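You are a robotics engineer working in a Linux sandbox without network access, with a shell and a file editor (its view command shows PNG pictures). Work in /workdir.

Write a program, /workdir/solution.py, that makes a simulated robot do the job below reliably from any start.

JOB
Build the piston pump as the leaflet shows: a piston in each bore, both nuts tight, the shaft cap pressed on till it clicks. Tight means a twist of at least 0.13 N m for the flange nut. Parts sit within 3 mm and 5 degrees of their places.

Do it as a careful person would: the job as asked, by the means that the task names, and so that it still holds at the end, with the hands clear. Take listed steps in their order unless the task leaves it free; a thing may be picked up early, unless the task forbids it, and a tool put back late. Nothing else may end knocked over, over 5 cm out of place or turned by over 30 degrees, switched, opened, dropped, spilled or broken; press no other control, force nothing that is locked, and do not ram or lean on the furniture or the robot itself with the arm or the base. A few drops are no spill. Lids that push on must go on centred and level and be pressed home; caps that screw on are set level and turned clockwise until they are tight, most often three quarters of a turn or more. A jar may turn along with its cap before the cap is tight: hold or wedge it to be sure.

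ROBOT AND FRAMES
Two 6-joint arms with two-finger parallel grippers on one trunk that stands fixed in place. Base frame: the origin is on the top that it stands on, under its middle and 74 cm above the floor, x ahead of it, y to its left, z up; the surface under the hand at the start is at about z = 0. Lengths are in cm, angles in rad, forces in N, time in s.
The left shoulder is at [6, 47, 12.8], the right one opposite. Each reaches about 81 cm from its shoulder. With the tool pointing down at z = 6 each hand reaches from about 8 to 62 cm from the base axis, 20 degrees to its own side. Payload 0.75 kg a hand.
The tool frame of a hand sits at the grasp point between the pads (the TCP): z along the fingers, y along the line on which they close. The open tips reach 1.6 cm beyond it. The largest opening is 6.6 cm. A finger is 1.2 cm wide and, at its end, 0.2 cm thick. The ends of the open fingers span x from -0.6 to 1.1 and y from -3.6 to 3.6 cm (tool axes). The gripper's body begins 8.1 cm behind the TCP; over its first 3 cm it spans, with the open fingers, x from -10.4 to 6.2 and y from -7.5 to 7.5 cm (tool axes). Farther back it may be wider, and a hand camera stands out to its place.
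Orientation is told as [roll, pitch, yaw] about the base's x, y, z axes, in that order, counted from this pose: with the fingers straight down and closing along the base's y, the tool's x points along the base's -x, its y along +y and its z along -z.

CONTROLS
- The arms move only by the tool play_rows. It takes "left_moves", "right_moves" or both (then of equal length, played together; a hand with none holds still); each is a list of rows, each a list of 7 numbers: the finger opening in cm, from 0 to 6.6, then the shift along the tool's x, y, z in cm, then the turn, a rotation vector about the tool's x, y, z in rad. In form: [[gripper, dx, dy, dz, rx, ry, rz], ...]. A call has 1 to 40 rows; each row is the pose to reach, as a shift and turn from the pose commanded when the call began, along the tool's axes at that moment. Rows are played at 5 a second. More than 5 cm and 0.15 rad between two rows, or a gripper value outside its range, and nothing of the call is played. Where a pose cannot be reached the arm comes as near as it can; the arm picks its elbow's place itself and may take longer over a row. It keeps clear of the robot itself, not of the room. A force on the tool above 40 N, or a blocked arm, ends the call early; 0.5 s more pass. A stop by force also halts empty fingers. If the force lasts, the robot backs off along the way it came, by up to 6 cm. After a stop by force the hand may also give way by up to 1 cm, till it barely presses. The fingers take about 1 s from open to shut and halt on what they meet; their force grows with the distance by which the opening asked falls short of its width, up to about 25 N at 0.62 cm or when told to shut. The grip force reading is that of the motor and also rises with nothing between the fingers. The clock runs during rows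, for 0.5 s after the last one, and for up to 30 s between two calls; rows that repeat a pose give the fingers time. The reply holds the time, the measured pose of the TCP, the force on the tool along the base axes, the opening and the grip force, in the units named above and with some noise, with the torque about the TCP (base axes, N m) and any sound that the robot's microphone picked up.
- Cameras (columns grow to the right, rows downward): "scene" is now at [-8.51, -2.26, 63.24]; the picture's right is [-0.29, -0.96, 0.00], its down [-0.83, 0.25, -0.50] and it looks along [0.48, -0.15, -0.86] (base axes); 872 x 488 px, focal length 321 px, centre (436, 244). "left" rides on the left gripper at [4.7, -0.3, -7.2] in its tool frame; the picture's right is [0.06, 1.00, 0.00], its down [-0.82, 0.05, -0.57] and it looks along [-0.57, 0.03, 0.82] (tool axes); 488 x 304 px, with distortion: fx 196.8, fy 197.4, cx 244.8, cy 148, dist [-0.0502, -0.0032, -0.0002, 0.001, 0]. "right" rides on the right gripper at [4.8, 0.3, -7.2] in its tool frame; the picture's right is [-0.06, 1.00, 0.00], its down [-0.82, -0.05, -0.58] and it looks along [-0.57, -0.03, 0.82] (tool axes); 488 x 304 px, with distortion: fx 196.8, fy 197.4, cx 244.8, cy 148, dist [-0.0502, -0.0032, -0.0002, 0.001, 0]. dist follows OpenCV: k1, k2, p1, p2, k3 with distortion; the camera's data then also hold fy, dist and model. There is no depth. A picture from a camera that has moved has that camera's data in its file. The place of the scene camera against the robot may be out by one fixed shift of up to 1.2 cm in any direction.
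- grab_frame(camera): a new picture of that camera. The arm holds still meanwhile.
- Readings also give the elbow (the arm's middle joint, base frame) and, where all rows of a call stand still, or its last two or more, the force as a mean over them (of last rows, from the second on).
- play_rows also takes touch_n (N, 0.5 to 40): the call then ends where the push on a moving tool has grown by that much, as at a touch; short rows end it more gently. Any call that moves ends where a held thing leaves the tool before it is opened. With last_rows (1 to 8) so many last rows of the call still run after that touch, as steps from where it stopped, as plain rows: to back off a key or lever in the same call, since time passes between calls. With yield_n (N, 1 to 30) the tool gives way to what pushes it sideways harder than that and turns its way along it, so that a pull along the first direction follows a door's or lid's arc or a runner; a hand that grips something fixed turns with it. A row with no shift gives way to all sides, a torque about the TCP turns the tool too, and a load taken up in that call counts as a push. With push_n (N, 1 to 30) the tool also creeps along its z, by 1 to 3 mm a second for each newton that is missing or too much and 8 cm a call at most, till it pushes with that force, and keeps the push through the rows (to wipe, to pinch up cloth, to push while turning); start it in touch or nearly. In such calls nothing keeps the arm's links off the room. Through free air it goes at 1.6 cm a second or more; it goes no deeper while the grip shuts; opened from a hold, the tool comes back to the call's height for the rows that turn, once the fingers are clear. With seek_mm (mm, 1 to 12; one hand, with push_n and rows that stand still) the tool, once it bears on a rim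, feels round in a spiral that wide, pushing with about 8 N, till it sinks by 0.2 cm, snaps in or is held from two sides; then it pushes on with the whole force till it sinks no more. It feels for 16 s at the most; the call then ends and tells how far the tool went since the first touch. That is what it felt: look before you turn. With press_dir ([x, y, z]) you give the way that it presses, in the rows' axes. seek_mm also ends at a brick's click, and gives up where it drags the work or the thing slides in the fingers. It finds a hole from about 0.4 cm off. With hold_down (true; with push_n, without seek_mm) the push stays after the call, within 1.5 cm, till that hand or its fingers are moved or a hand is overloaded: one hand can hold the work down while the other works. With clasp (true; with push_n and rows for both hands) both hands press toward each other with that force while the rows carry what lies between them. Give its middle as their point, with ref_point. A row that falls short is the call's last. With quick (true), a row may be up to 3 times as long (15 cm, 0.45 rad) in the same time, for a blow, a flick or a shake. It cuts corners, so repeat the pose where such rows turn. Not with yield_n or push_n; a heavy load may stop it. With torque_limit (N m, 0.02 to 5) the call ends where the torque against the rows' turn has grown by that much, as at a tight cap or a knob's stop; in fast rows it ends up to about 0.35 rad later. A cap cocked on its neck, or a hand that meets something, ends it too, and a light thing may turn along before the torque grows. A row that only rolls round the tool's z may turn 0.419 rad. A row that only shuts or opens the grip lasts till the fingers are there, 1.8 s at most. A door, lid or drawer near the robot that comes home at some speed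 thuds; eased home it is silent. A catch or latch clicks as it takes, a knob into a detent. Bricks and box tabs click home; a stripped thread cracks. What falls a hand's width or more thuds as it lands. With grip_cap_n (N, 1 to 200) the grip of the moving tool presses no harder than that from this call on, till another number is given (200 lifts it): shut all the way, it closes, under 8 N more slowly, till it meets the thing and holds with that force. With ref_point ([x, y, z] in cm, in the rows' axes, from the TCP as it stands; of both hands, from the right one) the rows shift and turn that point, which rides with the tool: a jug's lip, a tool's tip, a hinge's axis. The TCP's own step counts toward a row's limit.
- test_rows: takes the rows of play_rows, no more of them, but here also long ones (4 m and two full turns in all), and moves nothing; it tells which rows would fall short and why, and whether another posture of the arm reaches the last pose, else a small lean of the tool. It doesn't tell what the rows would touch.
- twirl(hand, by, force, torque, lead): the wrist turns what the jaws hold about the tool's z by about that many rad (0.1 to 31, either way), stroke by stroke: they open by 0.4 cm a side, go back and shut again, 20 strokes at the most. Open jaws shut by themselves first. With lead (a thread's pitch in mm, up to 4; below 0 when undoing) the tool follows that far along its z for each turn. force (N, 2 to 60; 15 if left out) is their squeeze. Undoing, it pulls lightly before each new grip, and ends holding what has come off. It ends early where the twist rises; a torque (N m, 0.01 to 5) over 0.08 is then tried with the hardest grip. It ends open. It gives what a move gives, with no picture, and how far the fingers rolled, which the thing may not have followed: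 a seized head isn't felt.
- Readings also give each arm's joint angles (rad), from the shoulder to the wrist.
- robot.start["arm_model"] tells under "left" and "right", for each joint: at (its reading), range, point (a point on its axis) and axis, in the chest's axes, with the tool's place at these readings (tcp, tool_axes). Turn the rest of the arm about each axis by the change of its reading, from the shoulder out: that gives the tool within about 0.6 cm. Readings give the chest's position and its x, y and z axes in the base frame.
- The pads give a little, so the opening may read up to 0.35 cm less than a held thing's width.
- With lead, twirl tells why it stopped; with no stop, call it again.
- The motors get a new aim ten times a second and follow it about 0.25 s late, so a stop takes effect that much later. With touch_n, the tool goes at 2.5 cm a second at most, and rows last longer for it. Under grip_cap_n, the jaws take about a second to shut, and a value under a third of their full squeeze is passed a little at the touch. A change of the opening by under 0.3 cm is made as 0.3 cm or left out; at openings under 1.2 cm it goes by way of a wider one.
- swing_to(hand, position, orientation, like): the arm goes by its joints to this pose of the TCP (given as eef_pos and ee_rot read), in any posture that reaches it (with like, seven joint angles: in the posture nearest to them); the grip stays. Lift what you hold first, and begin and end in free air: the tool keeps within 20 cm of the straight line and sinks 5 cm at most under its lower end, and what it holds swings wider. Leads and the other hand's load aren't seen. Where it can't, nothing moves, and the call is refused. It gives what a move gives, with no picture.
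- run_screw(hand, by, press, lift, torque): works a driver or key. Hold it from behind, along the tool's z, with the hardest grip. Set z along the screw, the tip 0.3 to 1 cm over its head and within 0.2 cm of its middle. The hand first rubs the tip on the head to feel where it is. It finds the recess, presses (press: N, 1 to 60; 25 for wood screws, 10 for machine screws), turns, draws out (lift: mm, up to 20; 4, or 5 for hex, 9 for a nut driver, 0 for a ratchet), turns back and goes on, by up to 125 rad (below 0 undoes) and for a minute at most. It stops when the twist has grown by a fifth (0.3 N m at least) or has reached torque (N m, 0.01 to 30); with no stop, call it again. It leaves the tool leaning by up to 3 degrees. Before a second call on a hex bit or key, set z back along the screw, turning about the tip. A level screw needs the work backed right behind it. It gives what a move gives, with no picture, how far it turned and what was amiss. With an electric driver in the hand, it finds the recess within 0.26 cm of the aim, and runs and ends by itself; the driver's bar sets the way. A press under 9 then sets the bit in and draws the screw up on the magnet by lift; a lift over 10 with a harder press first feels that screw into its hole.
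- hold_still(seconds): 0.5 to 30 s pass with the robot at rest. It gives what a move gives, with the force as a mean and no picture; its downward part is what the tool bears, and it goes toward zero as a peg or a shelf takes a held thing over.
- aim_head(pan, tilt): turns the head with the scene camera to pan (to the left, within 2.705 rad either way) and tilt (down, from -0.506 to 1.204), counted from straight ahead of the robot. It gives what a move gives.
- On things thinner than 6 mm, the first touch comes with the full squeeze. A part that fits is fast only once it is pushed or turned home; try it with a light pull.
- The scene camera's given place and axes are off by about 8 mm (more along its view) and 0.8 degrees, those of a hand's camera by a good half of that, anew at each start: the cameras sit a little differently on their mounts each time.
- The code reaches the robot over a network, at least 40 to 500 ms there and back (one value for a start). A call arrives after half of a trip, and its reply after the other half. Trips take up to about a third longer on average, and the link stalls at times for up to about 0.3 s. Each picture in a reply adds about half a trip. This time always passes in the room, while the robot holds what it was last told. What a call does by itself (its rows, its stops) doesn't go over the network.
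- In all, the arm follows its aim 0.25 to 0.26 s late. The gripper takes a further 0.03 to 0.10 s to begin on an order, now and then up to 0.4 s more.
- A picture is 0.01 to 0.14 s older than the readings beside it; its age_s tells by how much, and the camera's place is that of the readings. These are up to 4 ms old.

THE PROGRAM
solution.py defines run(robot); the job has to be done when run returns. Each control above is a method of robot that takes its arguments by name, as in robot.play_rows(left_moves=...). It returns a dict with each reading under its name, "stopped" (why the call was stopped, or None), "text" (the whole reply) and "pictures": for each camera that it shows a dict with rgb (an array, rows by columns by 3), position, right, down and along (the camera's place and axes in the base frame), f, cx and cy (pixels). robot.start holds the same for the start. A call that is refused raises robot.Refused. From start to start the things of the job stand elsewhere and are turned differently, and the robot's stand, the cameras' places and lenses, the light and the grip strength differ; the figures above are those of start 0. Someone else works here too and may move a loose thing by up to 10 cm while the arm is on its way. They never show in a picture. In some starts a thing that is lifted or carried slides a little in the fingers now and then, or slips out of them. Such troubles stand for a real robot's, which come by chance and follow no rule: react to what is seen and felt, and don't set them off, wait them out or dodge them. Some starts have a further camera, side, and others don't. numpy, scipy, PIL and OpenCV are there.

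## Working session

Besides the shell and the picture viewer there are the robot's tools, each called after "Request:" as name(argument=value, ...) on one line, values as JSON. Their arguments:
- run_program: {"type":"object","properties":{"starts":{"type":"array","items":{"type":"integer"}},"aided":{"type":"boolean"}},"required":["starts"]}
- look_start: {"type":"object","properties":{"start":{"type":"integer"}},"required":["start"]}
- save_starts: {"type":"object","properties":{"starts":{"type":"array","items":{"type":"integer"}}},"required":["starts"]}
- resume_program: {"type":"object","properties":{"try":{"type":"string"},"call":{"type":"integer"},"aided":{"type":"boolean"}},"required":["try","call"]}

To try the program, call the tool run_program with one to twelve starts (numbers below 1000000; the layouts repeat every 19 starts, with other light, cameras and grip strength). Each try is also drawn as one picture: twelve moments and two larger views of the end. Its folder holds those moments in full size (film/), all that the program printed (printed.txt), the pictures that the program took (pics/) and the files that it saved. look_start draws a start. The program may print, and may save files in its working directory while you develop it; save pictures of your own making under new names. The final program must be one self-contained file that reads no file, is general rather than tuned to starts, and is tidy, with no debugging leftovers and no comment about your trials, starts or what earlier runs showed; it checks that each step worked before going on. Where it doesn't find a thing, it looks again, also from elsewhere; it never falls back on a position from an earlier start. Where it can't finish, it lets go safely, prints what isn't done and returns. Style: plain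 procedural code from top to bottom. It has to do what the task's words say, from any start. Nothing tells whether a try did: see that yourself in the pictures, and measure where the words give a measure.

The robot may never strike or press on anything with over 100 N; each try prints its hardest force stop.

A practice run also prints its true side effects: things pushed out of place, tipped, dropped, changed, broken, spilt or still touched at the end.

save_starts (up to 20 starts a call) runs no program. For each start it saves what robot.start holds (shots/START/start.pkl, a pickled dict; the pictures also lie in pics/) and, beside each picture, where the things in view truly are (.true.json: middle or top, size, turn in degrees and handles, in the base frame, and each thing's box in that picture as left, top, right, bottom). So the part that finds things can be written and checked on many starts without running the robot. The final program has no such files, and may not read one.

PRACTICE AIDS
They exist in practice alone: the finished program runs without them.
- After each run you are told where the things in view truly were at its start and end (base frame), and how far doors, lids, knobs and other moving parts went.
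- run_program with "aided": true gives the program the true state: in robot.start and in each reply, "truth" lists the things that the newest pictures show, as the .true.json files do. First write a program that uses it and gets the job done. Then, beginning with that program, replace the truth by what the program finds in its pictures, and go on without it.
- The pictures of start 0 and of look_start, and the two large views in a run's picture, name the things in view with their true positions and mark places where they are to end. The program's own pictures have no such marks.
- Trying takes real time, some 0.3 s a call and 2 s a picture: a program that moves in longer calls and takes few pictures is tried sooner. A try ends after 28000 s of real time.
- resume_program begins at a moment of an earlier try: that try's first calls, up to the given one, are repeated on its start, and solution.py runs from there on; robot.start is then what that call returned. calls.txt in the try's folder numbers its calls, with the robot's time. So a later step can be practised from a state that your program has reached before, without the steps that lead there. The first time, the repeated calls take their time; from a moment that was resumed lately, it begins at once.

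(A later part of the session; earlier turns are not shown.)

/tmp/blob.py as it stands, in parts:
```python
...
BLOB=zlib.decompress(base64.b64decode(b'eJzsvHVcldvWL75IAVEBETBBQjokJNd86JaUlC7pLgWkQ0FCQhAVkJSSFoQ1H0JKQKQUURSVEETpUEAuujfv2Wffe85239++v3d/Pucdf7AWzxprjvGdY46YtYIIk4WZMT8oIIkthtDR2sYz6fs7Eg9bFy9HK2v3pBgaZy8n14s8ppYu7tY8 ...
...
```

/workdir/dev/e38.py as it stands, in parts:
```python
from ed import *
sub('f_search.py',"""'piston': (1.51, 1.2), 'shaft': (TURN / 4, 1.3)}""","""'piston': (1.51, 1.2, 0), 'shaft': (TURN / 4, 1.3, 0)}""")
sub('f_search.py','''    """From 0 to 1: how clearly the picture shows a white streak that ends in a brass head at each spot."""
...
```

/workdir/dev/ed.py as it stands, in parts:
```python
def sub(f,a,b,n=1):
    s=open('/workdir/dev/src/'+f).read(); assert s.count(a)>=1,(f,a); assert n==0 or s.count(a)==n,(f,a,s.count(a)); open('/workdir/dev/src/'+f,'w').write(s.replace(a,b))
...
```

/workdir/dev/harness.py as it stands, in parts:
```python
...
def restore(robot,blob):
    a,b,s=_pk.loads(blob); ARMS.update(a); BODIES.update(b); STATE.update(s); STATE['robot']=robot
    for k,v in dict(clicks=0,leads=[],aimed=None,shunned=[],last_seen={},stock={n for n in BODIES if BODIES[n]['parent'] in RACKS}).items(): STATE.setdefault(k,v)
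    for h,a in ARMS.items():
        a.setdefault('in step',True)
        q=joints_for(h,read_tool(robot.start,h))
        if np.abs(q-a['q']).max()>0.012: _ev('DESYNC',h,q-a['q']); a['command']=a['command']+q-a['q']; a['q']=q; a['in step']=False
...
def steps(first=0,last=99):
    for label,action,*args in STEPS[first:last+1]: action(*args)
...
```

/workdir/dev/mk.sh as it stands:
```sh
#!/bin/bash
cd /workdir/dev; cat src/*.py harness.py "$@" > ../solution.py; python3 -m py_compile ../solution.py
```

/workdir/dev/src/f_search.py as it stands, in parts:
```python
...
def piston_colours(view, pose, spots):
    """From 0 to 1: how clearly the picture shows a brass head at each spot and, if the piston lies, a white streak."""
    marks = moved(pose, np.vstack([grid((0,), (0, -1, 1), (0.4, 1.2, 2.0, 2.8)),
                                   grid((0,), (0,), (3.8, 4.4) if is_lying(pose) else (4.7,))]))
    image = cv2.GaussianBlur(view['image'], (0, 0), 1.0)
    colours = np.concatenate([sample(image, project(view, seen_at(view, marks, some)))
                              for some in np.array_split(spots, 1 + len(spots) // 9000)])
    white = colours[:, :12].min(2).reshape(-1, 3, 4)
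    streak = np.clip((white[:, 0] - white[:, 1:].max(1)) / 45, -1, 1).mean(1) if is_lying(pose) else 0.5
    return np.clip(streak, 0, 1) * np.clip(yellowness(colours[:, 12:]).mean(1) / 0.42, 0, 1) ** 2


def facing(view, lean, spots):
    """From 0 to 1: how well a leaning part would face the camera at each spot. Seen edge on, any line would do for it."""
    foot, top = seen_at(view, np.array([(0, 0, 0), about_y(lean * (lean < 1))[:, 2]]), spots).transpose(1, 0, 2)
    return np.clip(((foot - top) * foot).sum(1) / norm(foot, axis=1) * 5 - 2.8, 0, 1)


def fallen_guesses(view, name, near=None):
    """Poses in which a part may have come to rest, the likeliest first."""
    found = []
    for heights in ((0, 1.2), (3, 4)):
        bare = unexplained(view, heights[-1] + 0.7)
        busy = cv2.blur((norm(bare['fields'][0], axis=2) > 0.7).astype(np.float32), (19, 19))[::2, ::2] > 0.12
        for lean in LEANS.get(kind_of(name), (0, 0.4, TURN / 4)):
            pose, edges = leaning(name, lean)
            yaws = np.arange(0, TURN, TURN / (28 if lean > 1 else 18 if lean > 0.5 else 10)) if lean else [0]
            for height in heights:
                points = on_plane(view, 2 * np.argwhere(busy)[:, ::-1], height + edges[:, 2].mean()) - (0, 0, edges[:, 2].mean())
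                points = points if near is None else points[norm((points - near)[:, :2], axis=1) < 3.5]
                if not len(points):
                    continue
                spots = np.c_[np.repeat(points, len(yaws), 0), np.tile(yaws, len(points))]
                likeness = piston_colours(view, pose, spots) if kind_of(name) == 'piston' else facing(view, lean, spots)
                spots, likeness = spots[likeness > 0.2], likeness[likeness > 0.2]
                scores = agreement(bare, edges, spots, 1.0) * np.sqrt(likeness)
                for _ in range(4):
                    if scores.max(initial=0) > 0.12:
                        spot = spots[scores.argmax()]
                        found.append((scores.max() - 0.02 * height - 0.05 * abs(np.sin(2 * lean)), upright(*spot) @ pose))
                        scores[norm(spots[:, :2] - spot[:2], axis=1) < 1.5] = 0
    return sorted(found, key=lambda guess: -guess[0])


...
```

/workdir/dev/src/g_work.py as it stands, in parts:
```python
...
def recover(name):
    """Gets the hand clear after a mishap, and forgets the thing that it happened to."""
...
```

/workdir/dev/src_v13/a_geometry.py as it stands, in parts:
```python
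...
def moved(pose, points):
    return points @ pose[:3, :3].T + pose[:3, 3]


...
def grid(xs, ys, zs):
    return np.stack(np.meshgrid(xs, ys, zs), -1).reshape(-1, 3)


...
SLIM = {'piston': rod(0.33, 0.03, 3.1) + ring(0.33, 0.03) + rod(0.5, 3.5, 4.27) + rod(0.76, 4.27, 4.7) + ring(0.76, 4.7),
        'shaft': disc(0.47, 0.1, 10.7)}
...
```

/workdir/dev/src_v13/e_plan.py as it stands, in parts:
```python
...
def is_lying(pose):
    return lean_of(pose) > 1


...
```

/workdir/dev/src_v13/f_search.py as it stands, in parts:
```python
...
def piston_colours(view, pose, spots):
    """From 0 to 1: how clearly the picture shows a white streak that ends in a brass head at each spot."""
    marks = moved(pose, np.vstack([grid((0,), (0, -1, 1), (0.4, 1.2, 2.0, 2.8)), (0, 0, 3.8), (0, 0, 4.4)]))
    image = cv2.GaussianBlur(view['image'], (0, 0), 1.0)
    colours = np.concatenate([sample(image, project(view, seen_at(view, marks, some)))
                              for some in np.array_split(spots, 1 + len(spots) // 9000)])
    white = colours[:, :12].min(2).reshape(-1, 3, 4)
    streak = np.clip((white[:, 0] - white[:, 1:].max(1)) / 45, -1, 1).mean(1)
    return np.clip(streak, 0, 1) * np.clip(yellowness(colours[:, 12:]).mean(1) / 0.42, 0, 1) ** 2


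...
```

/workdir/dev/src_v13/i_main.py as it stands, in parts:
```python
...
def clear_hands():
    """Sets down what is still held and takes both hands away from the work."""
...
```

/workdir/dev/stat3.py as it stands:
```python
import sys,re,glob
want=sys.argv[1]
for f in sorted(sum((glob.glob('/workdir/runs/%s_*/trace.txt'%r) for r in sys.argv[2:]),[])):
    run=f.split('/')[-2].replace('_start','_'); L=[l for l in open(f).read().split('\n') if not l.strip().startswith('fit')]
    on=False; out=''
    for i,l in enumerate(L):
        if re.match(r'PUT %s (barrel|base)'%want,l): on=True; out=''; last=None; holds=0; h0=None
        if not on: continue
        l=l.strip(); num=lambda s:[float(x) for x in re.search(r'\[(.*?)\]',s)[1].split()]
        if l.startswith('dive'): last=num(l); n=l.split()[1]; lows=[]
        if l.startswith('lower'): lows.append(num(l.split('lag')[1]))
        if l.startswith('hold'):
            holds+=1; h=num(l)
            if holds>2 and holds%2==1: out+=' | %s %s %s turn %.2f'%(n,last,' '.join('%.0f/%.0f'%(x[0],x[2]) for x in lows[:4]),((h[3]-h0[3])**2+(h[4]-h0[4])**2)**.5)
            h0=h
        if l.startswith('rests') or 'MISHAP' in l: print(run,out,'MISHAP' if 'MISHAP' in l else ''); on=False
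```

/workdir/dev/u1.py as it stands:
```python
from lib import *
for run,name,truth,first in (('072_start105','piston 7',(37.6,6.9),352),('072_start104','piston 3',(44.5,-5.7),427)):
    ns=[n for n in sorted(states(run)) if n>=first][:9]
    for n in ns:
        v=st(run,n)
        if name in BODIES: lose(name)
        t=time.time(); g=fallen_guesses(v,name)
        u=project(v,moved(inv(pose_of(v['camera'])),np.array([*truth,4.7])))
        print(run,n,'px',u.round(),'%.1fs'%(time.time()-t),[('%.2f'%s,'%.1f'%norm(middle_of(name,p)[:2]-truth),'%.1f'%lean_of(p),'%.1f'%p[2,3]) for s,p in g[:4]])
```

View /tmp/a.jpg

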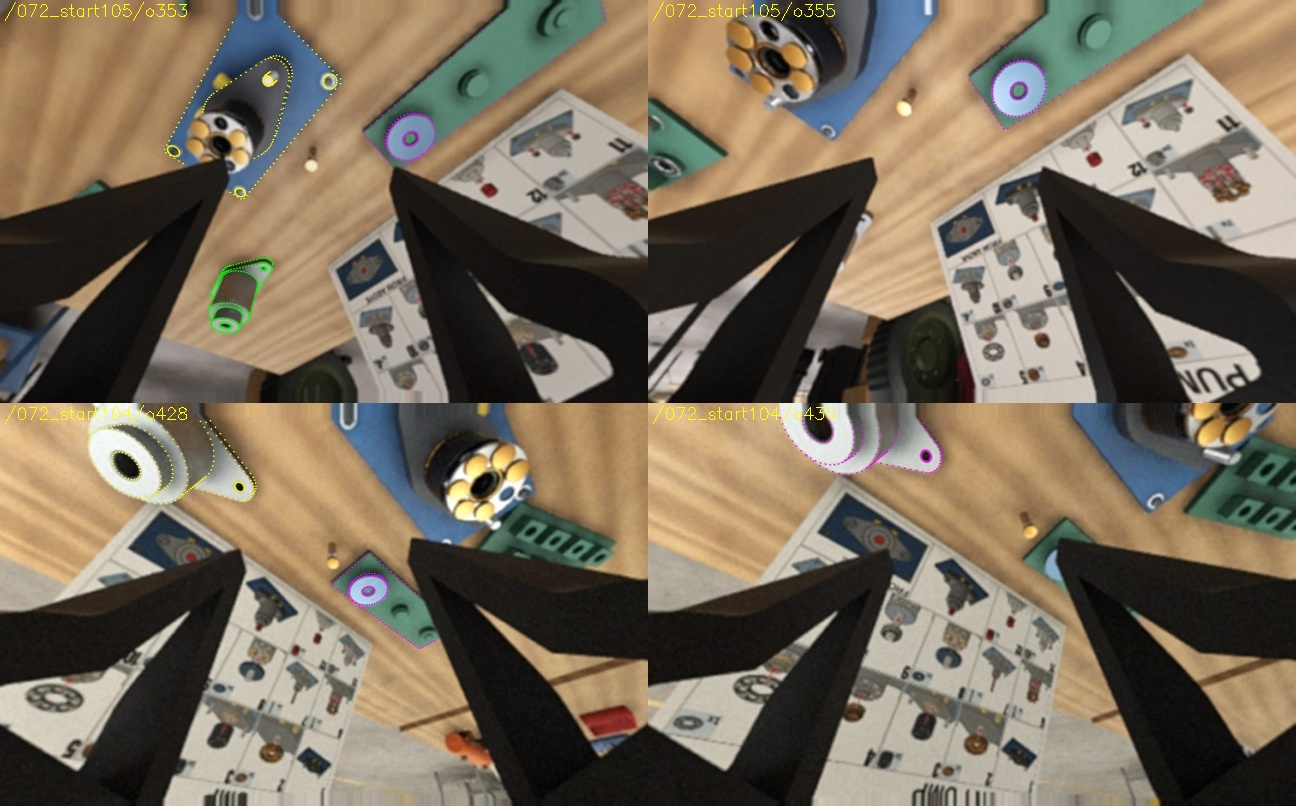

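```bash
cd /workdir/dev && cat > e39.py <<'E'
from ed import *
sub('f_search.py','''    """From 0 to 1: how clearly the picture shows a brass head at each spot and, if the piston lies, a white streak."""
    marks = moved(pose, np.vstack([grid((0,), (0, -1, 1), (0.4, 1.2, 2.0, 2.8)),
                                   grid((0,), (0,), (3.8, 4.4) if is_lying(pose) else (4.7,))]))
''','''    """From 0 to 1: how clearly the picture shows a white streak that ends in a brass head at each spot."""
    marks = moved(pose, np.vstack([grid((0,), (0, -1, 1), (0.4, 1.2, 2.0, 2.8)), (0, 0, 3.8), (0, 0, 4.4)]))
''')
sub('f_search.py','''-1, 1).mean(1) if is_lying(pose) else 0.5
''','''-1, 1).mean(1)
''')
sub('f_search.py','''            for height in heights:
''','''            # A slim part stands only where it was set down: on the table.
            for height in heights if lean or kind_of(name) not in SLIM else {0} & {*heights}:
''')
sub('f_search.py',"""if kind_of(name) == 'piston' else facing(view, lean, spots)""","""if kind_of(name) == 'piston' and lean else facing(view, lean, spots)""")
E
PYTHONPATH=. python3 e39.py && python3 und.py; python3 u1.py; cat r11.py res.py; sed -n 1,231p src/d_find.py | grep -n "def lose" -A22
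```

```text
unused ['run', 'fit_pistons']
long []
072_start105 353 px [261. 138.] 1.4s [('0.72', '0.2', '0.0', '-0.0'), ('0.33', '1.9', '0.0', '-0.0'), ('0.32', '25.4', '0.0', '-0.0'), ('0.32', '18.2', '0.0', '-0.0')]
072_start105 355 px [215.  91.] 2.0s [('0.69', '0.1', '0.0', '-0.0'), ('0.32', '26.3', '0.0', '-0.0'), ('0.28', '18.4', '0.0', '-0.0'), ('0.26', '19.5', '0.0', '-0.0')]
072_start105 357 px [311. 167.] 2.0s [('0.62', '0.5', '0.0', '-0.0'), ('0.38', '3.0', '0.0', '-0.0'), ('0.36', '25.4', '0.0', '-0.0'), ('0.35', '18.1', '0.0', '-0.0')]
072_start105 359 px [207. 178.] 1.3s [('0.60', '0.2', '0.0', '-0.0'), ('0.32', '27.0', '0.0', '-0.0'), ('0.28', '19.1', '0.0', '-0.0'), ('0.28', '3.2', '0.0', '-0.0')]
072_start105 362 px [317. 187.] 1.1s [('0.42', '3.9', '0.0', '-0.0'), ('0.40', '0.3', '0.0', '-0.0'), ('0.23', '17.6', '0.0', '-0.0'), ('0.21', '19.5', '0.0', '-0.0')]
072_start105 364 px [152. 132.] 1.7s [('0.27', '4.0', '0.0', '-0.0'), ('0.24', '18.3', '0.0', '-0.0'), ('0.23', '16.5', '0.0', '-0.0'), ('0.22', '20.8', '0.0', '-0.0')]
072_start105 366 px [ 14. 111.] 2.0s [('0.21', '84.0', '0.0', '-0.0'), ('0.21', '84.1', '0.0', '-0.0'), ('0.20', '20.6', '0.0', '-0.0'), ('0.19', '86.2', '0.0', '-0.0')]
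072_start105 368 px [ 836. -185.] 1.5s [('0.31', '66.0', '0.0', '-0.0'), ('0.29', '65.7', '0.0', '-0.0'), ('0.26', '66.7', '0.0', '-0.0'), ('0.26', '41.6', '0.0', '-0.0')]
072_start105 370 px [296.  76.] 1.8s [('0.52', '3.2', '0.0', '-0.0'), ('0.39', '0.1', '0.0', '-0.0'), ('0.28', '36.1', '0.0', '-0.0'), ('0.26', '37.4', '0.0', '-0.0')]
072_start104 428 px [277. 138.] 1.5s [('0.64', '0.7', '0.0', '-0.0'), ('0.38', '3.1', '0.0', '-0.0'), ('0.35', '2.3', '0.0', '-0.0'), ('0.30', '12.5', '0.0', '-0.0')]
072_start104 430 px [318. 113.] 1.3s [('0.65', '0.7', '0.0', '-0.0'), ('0.29', '10.3', '0.0', '-0.0'), ('0.29', '2.8', '0.0', '-0.0'), ('0.22', '20.2', '0.0', '-0.0')]
072_start104 432 px [234. 172.] 1.7s [('0.40', '0.9', '0.0', '-0.0'), ('0.30', '13.0', '0.0', '-0.0'), ('0.24', '3.3', '0.0', '-0.0'), ('0.23', '20.5', '0.0', '-0.0')]
072_start104 435 px [221. 179.] 1.7s [('0.63', '0.5', '0.0', '-0.0'), ('0.26', '17.3', '0.0', '-0.0'), ('0.25', '24.0', '0.0', '-0.0'), ('0.24', '3.2', '0.0', '-0.0')]
072_start104 438 px [335. 175.] 1.7s [('0.34', '0.7', '0.0', '-0.0'), ('0.26', '3.8', '0.0', '-0.0'), ('0.26', '10.1', '0.0', '-0.0'), ('0.21', '3.0', '0.0', '-0.0')]
072_start104 440 px [84. 78.] 1.8s [('0.39', '0.7', '0.0', '-0.0'), ('0.30', '6.8', '0.0', '-0.0'), ('0.28', '10.2', '0.0', '-0.0'), ('0.28', '8.4', '0.0', '-0.0')]
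072_start104 442 px [-60.  21.] 1.7s [('0.23', '86.4', '0.0', '-0.0'), ('0.21', '87.0', '0.0', '-0.0'), ('0.21', '88.1', '0.0', '-0.0'), ('0.20', '55.6', '0.0', '-0.0')]
072_start104 444 px [656. -37.] 0.9s [('0.26', '64.8', '0.0', '-0.0'), ('0.22', '63.8', '0.0', '-0.0'), ('0.22', '62.7', '0.0', '-0.0'), ('0.21', '20.8', '0.0', '-0.0')]
072_start104 446 px [227.  45.] 1.2s [('0.45', '0.5', '0.0', '-0.0'), ('0.36', '2.3', '0.0', '-0.0'), ('0.31', '13.1', '0.0', '-0.0'), ('0.31', '2.9', '0.0', '-0.0')]
def main(robot):
    restore(robot,BLOB); recover('piston 4'); find('piston 4'); rake('piston 4'); recover('piston 4'); find('piston 4'); rake('piston 4'); recover('piston 4'); find('piston 4'); clear_hands()
# usage: res.py RUNDIR tag probe.py  -> builds solution.py with the checkpoint embedded
import sys,pickle,base64,zlib,subprocess,glob
d=glob.glob(f'/workdir/runs/{sys.argv[1]}*')[0]; C=pickle.load(open(d+'/ck.pkl','rb'))
if sys.argv[2] not in C: print({k:v[0] for k,v in C.items()}); sys.exit()
n,b=C[sys.argv[2]]
open('/tmp/blob.py','w').write(f"import base64,zlib\nBLOB=zlib.decompress(base64.b64decode({base64.b64encode(zlib.compress(b))!r}))\n_OFFSET[0]={n}\n")
subprocess.run(['/workdir/dev/mk.sh','/tmp/blob.py',sys.argv[3]]); print('try',d.split('/')[-1],'call',n)
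64:def lose(name):
65-    """Forgets a thing that is not where it was, but not where to begin looking for it."""
66-    STATE['leads'] = [lead for lead in STATE['leads'] if lead[1] != name]
67-    if name in BODIES:
68-        STATE['last_seen'].update(dict.fromkeys([name, *children(name)], pose_of(name)[:3, 3]))
69-        drop_body(name)
70-
71-
72-def enter(name, pose):
73-    """Enters a thing that stands on the table, a rack together with its parts."""
74-    place_body(name, None, pose, ON_TABLE)
75-    for part, position in RACKS.get(name, {}).items():
76-        if part in STATE['stock']:
77-            place_body(part, name, frame(position), IN_RACK)
78-
79-
80-def choose(view, guesses):
81-    """Tries (name, pose) guesses on a picture and keeps the best, if it is good and clearly the best at its place.
82-    Guesses that are nearly good enough become leads for a closer look."""
83-    results = []
84-    for name, pose in guesses:
85-        enter(name, pose)
86-        found = best_fit(view, name, (0.6, 0.6, 0.6, 0.03, 0.03, 0.05))
```

```bash
cd /workdir/dev && diff -r src_v13 src; grep -n "def fallen_guesses" -A28 src/f_search.py
```

```text
diff -r src_v13/f_search.py src/f_search.py
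10c10
<          'piston': (1.51, 1.2), 'shaft': (TURN / 4, 1.3)}
---
>          'piston': (1.51, 1.2, 0), 'shaft': (TURN / 4, 1.3, 0)}
129c129,130
<             for height in heights:
---
>             # A slim part stands only where it was set down: on the table.
>             for height in heights if lean or kind_of(name) not in SLIM else {0} & {*heights}:
135c136
<                 likeness = piston_colours(view, pose, spots) if kind_of(name) == 'piston' else facing(view, lean, spots)
---
>                 likeness = piston_colours(view, pose, spots) if kind_of(name) == 'piston' and lean else facing(view, lean, spots)
230c231
<                     if name == 'shaft':
---
>                     if name == 'shaft' and has_toppled(name):
diff -r src_v13/g_work.py src/g_work.py
159c159,161
<     return off_seat(name, seat)[2, 3] > seat.gate - 0.27
---
>     """Whether a plate or a piston has landed on the rim. Pushing would only turn it in the fingers."""
>     sink = 0.18 if kind_of(name) == 'piston' else 0.27 if name in RACKS['plate rack'] else -np.inf
>     return seat.carrier and off_seat(name, seat)[2, 3] > seat.gate - sink
163,164c165
<     """Lines a part up over the first rim on its way, dives through it and goes on down. A thin plate that lands on the
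<     rim is not pushed, which would only turn it in the fingers."""
---
>     """Lines a part up over the first rim on its way, dives through it and goes on down."""
167c168
<     short, plate = 0 if kind_of(name) in ('piston', 'retainer') else 0.035, name in RACKS['plate rack']
---
>     short = 0 if kind_of(name) in ('piston', 'retainer') else 0.035
173c174
<         for _ in range(3 * plate):
---
>         for _ in range(3):
176c177
<         if off_seat(name, seat)[2, 3] > bottom + 0.1 and name != 'retainer' and not (plate and bears_on_rim(name, seat)):
---
>         if off_seat(name, seat)[2, 3] > bottom + 0.1 and name != 'retainer' and not bears_on_rim(name, seat):
350c351
<     turned = name in ('valve plate', 'retainer') and abs(turn) > 0.08
---
>     turned = abs(turn) > {'valve plate': 0.055, 'retainer': 0.08}.get(name, TURN)
diff -r src_v13/h_special.py src/h_special.py
5c5
< TIGHT = 0.21
---
> TIGHT = 0.24
90c90
<             return np.mean(twists[-3:]) > 0.16
---
>             return np.mean(twists[-3:]) > 0.16 and max(twists[-3:]) > TIGHT
120:def fallen_guesses(view, name, near=None):
121-    """Poses in which a part may have come to rest, the likeliest first."""
122-    found = []
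123-    for heights in ((0, 1.2), (3, 4)):
124-        bare = unexplained(view, heights[-1] + 0.7)
125-        busy = cv2.blur((norm(bare['fields'][0], axis=2) > 0.7).astype(np.float32), (19, 19))[::2, ::2] > 0.12
126-        for lean in LEANS.get(kind_of(name), (0, 0.4, TURN / 4)):
127-            pose, edges = leaning(name, lean)
128-            yaws = np.arange(0, TURN, TURN / (28 if lean > 1 else 18 if lean > 0.5 else 10)) if lean else [0]
129-            # A slim part stands only where it was set down: on the table.
130-            for height in heights if lean or kind_of(name) not in SLIM else {0} & {*heights}:
131-                points = on_plane(view, 2 * np.argwhere(busy)[:, ::-1], height + edges[:, 2].mean()) - (0, 0, edges[:, 2].mean())
132-                points = points if near is None else points[norm((points - near)[:, :2], axis=1) < 3.5]
133-                if not len(points):
134-                    continue
135-                spots = np.c_[np.repeat(points, len(yaws), 0), np.tile(yaws, len(points))]
136-                likeness = piston_colours(view, pose, spots) if kind_of(name) == 'piston' and lean else facing(view, lean, spots)
137-                spots, likeness = spots[likeness > 0.2], likeness[likeness > 0.2]
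138-                scores = agreement(bare, edges, spots, 1.0) * np.sqrt(likeness)
139-                for _ in range(4):
140-                    if scores.max(initial=0) > 0.12:
141-                        spot = spots[scores.argmax()]
142-                        found.append((scores.max() - 0.02 * height - 0.05 * abs(np.sin(2 * lean)), upright(*spot) @ pose))
143-                        scores[norm(spots[:, :2] - spot[:2], axis=1) < 1.5] = 0
144-    return sorted(found, key=lambda guess: -guess[0])
145-
146-
147-def middle_of(name, pose):
148-    return moved(pose, np.array([0, 0, part_of(name).height / 2]))
```

```bash
cd /workdir/dev && cat > e40.py <<'E'
from ed import *
sub('f_search.py','''            # A slim part stands only where it was set down: on the table.
            for height in heights if lean or kind_of(name) not in SLIM else {0} & {*heights}:
''','''            # A slim part stands only on the bare table, and shows no more than a small circle, which any speck resembles.
            stands = kind_of(name) in SLIM and not lean
            for height in {0} & {*heights} if stands else heights:
''')
sub('f_search.py','''                likeness = piston_colours(view, pose, spots) if kind_of(name) == 'piston' and lean else facing(view, lean, spots)
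''','''                coloured = kind_of(name) == 'piston' and not stands
                likeness = piston_colours(view, pose, spots) if coloured else facing(view, lean, spots)
''')
sub('f_search.py','''np.sqrt(likeness)
''','''np.sqrt(likeness) - 0.22 * stands
''')
E
PYTHONPATH=. python3 e40.py && python3 und.py
cat > r12.py <<'E'
def main(robot):
    restore(robot,BLOB); recover('piston 7'); steps(8,10); clear_hands()
E
grep STEP /workdir/runs/072_start105/trace.txt | tail -2;  grep STEP /workdir/runs/072_start104/trace.txt | tail -2; python3 res.py 072_start105 mishap342 r12.py
```

```text
unused ['run', 'fit_pistons']
long []
STEP 7 piston in bore 5
STEP 8 piston in bore 7
STEP 8 piston in bore 7
STEP 9 piston in bore 3
try 072_start105 call 342
```

Request:
resume_program(try="072_start105", call=342)

```text
start 105: the program ran to its end; ended at 848 s after 129 calls; force stops 0; side effects: none; picture: runs/073_start105/film.png
truly, at the start (base frame, cm): valve plate middle [46.4, 33.9, 2.7], turned -95.0 degrees; cylinder barrel middle [20.4, -10.8, 2.5], turned -121.0 degrees; guide collar middle [22.4, -22.0, 1.9], turned -109.0 degrees; retainer plate middle [45.7, 25.4, 2.6], turned -95.0 degrees; piston middle [18.2, 25.4, 3.6], turned -113.0 degrees; piston middle [16.7, 21.7, 3.6], turned -113.0 degrees; piston middle [15.2, 18.0, 3.6], turned -113.0 degrees; piston middle [13.6, 14.3, 3.6], turned -113.0 degrees; piston middle [21.2, 22.0, 3.6], turned -113.0 degrees; piston middle [19.6, 18.3, 3.6], turned -113.0 degrees; piston middle [18.1, 14.6, 3.6], turned -113.0 degrees; drive shaft middle [18.8, -32.4, 6.6], turned -109.0 degrees; thrust plate middle [44.9, 16.9, 2.7], turned -95.0 degrees; shaft bearing middle [20.4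, -27.1, 1.8], turned -109.0 degrees; pump housing middle [44.5, -24.1, 4.9], turned -100.0 degrees; flange nut middle [17.8, -20.4, 1.9], turned -109.0 degrees
truly, at the end (base frame, cm): valve plate middle [28.5, 5.0, 4.3], turned -90.0 degrees; cylinder barrel middle [28.5, 5.0, 7.1], turned -141.0 degrees; guide collar middle [28.5, 5.0, 9.3], turned -100.0 degrees; retainer plate middle [28.5, 5.0, 9.8], turned -140.0 degrees; piston middle [30.5, 5.5, 8.1], turned -115.0 degrees; piston middle [29.4, 6.9, 8.1], turned -107.0 degrees; piston middle [27.5, 6.8, 8.1], turned -11.0 degrees; piston middle [26.4, 5.4, 8.1], turned -97.0 degrees; piston middle [26.9, 3.7, 8.1], turned -110.0 degrees; piston middle [28.5, 2.9, 8.1], turned -106.0 degrees; piston middle [30.2, 3.7, 8.1], turned 178.0 degrees; drive shaft middle [28.5, 5.0, 11.0], turned -86.0 degrees; thrust plate middle [44.9, 16.9, 2.7], turned -95.0 degrees; shaft bearing middle [20.3, -27.3, 1.8], turned -109.0 degrees; pump housing middle [44.5, -24.1, 4.9], turned -100.0 degrees; flange nut middle [17.8, -20.5, 1.9], turned -109.0 degrees
342 MISHAP piston 7 [] [29.54  3.47 11.24]
357 FOUND piston 7 None [37.49  6.64 -0.05 -0.    0.   -0.01]
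471 END OK
```

```bash
cd /workdir/dev && rm -rf src_v14 && cp -r src src_v14 && python3 stat3.py 'piston \d' 073 && ./mk.sh pw.py && tail -5 /workdir/solution.py && python3 -c "print([(s,s%19) for s in (76,77,81,87,91,92,93,97,98,102,103,107,108,109,120,123,124)])"
```

```text
073_105  | 372 [-1.1, -1.1, 3.5] -0/5 0/6 1/4 2/5 turn 0.01 
073_105  | 411 [0.4, 0.4, 1.9] 1/3 1/2 2/2 2/3 turn 0.04 
            for u in project(view,moved(inv(pose_of(view['camera']))@pose_of(nm),e[:,:3])): cv2.circle(im,tuple(np.round(((u+.5)*S-.5)*16).astype(int).tolist()),12,col[k%5],-1,cv2.LINE_AA,4)
        cv2.imwrite('o%03d.jpg'%n,im,[1,88])
_debug()
def main(robot):
    whole(robot)
[(76, 0), (77, 1), (81, 5), (87, 11), (91, 15), (92, 16), (93, 17), (97, 2), (98, 3), (102, 7), (103, 8), (107, 12), (108, 13), (109, 14), (120, 6), (123, 9), (124, 10)]
```

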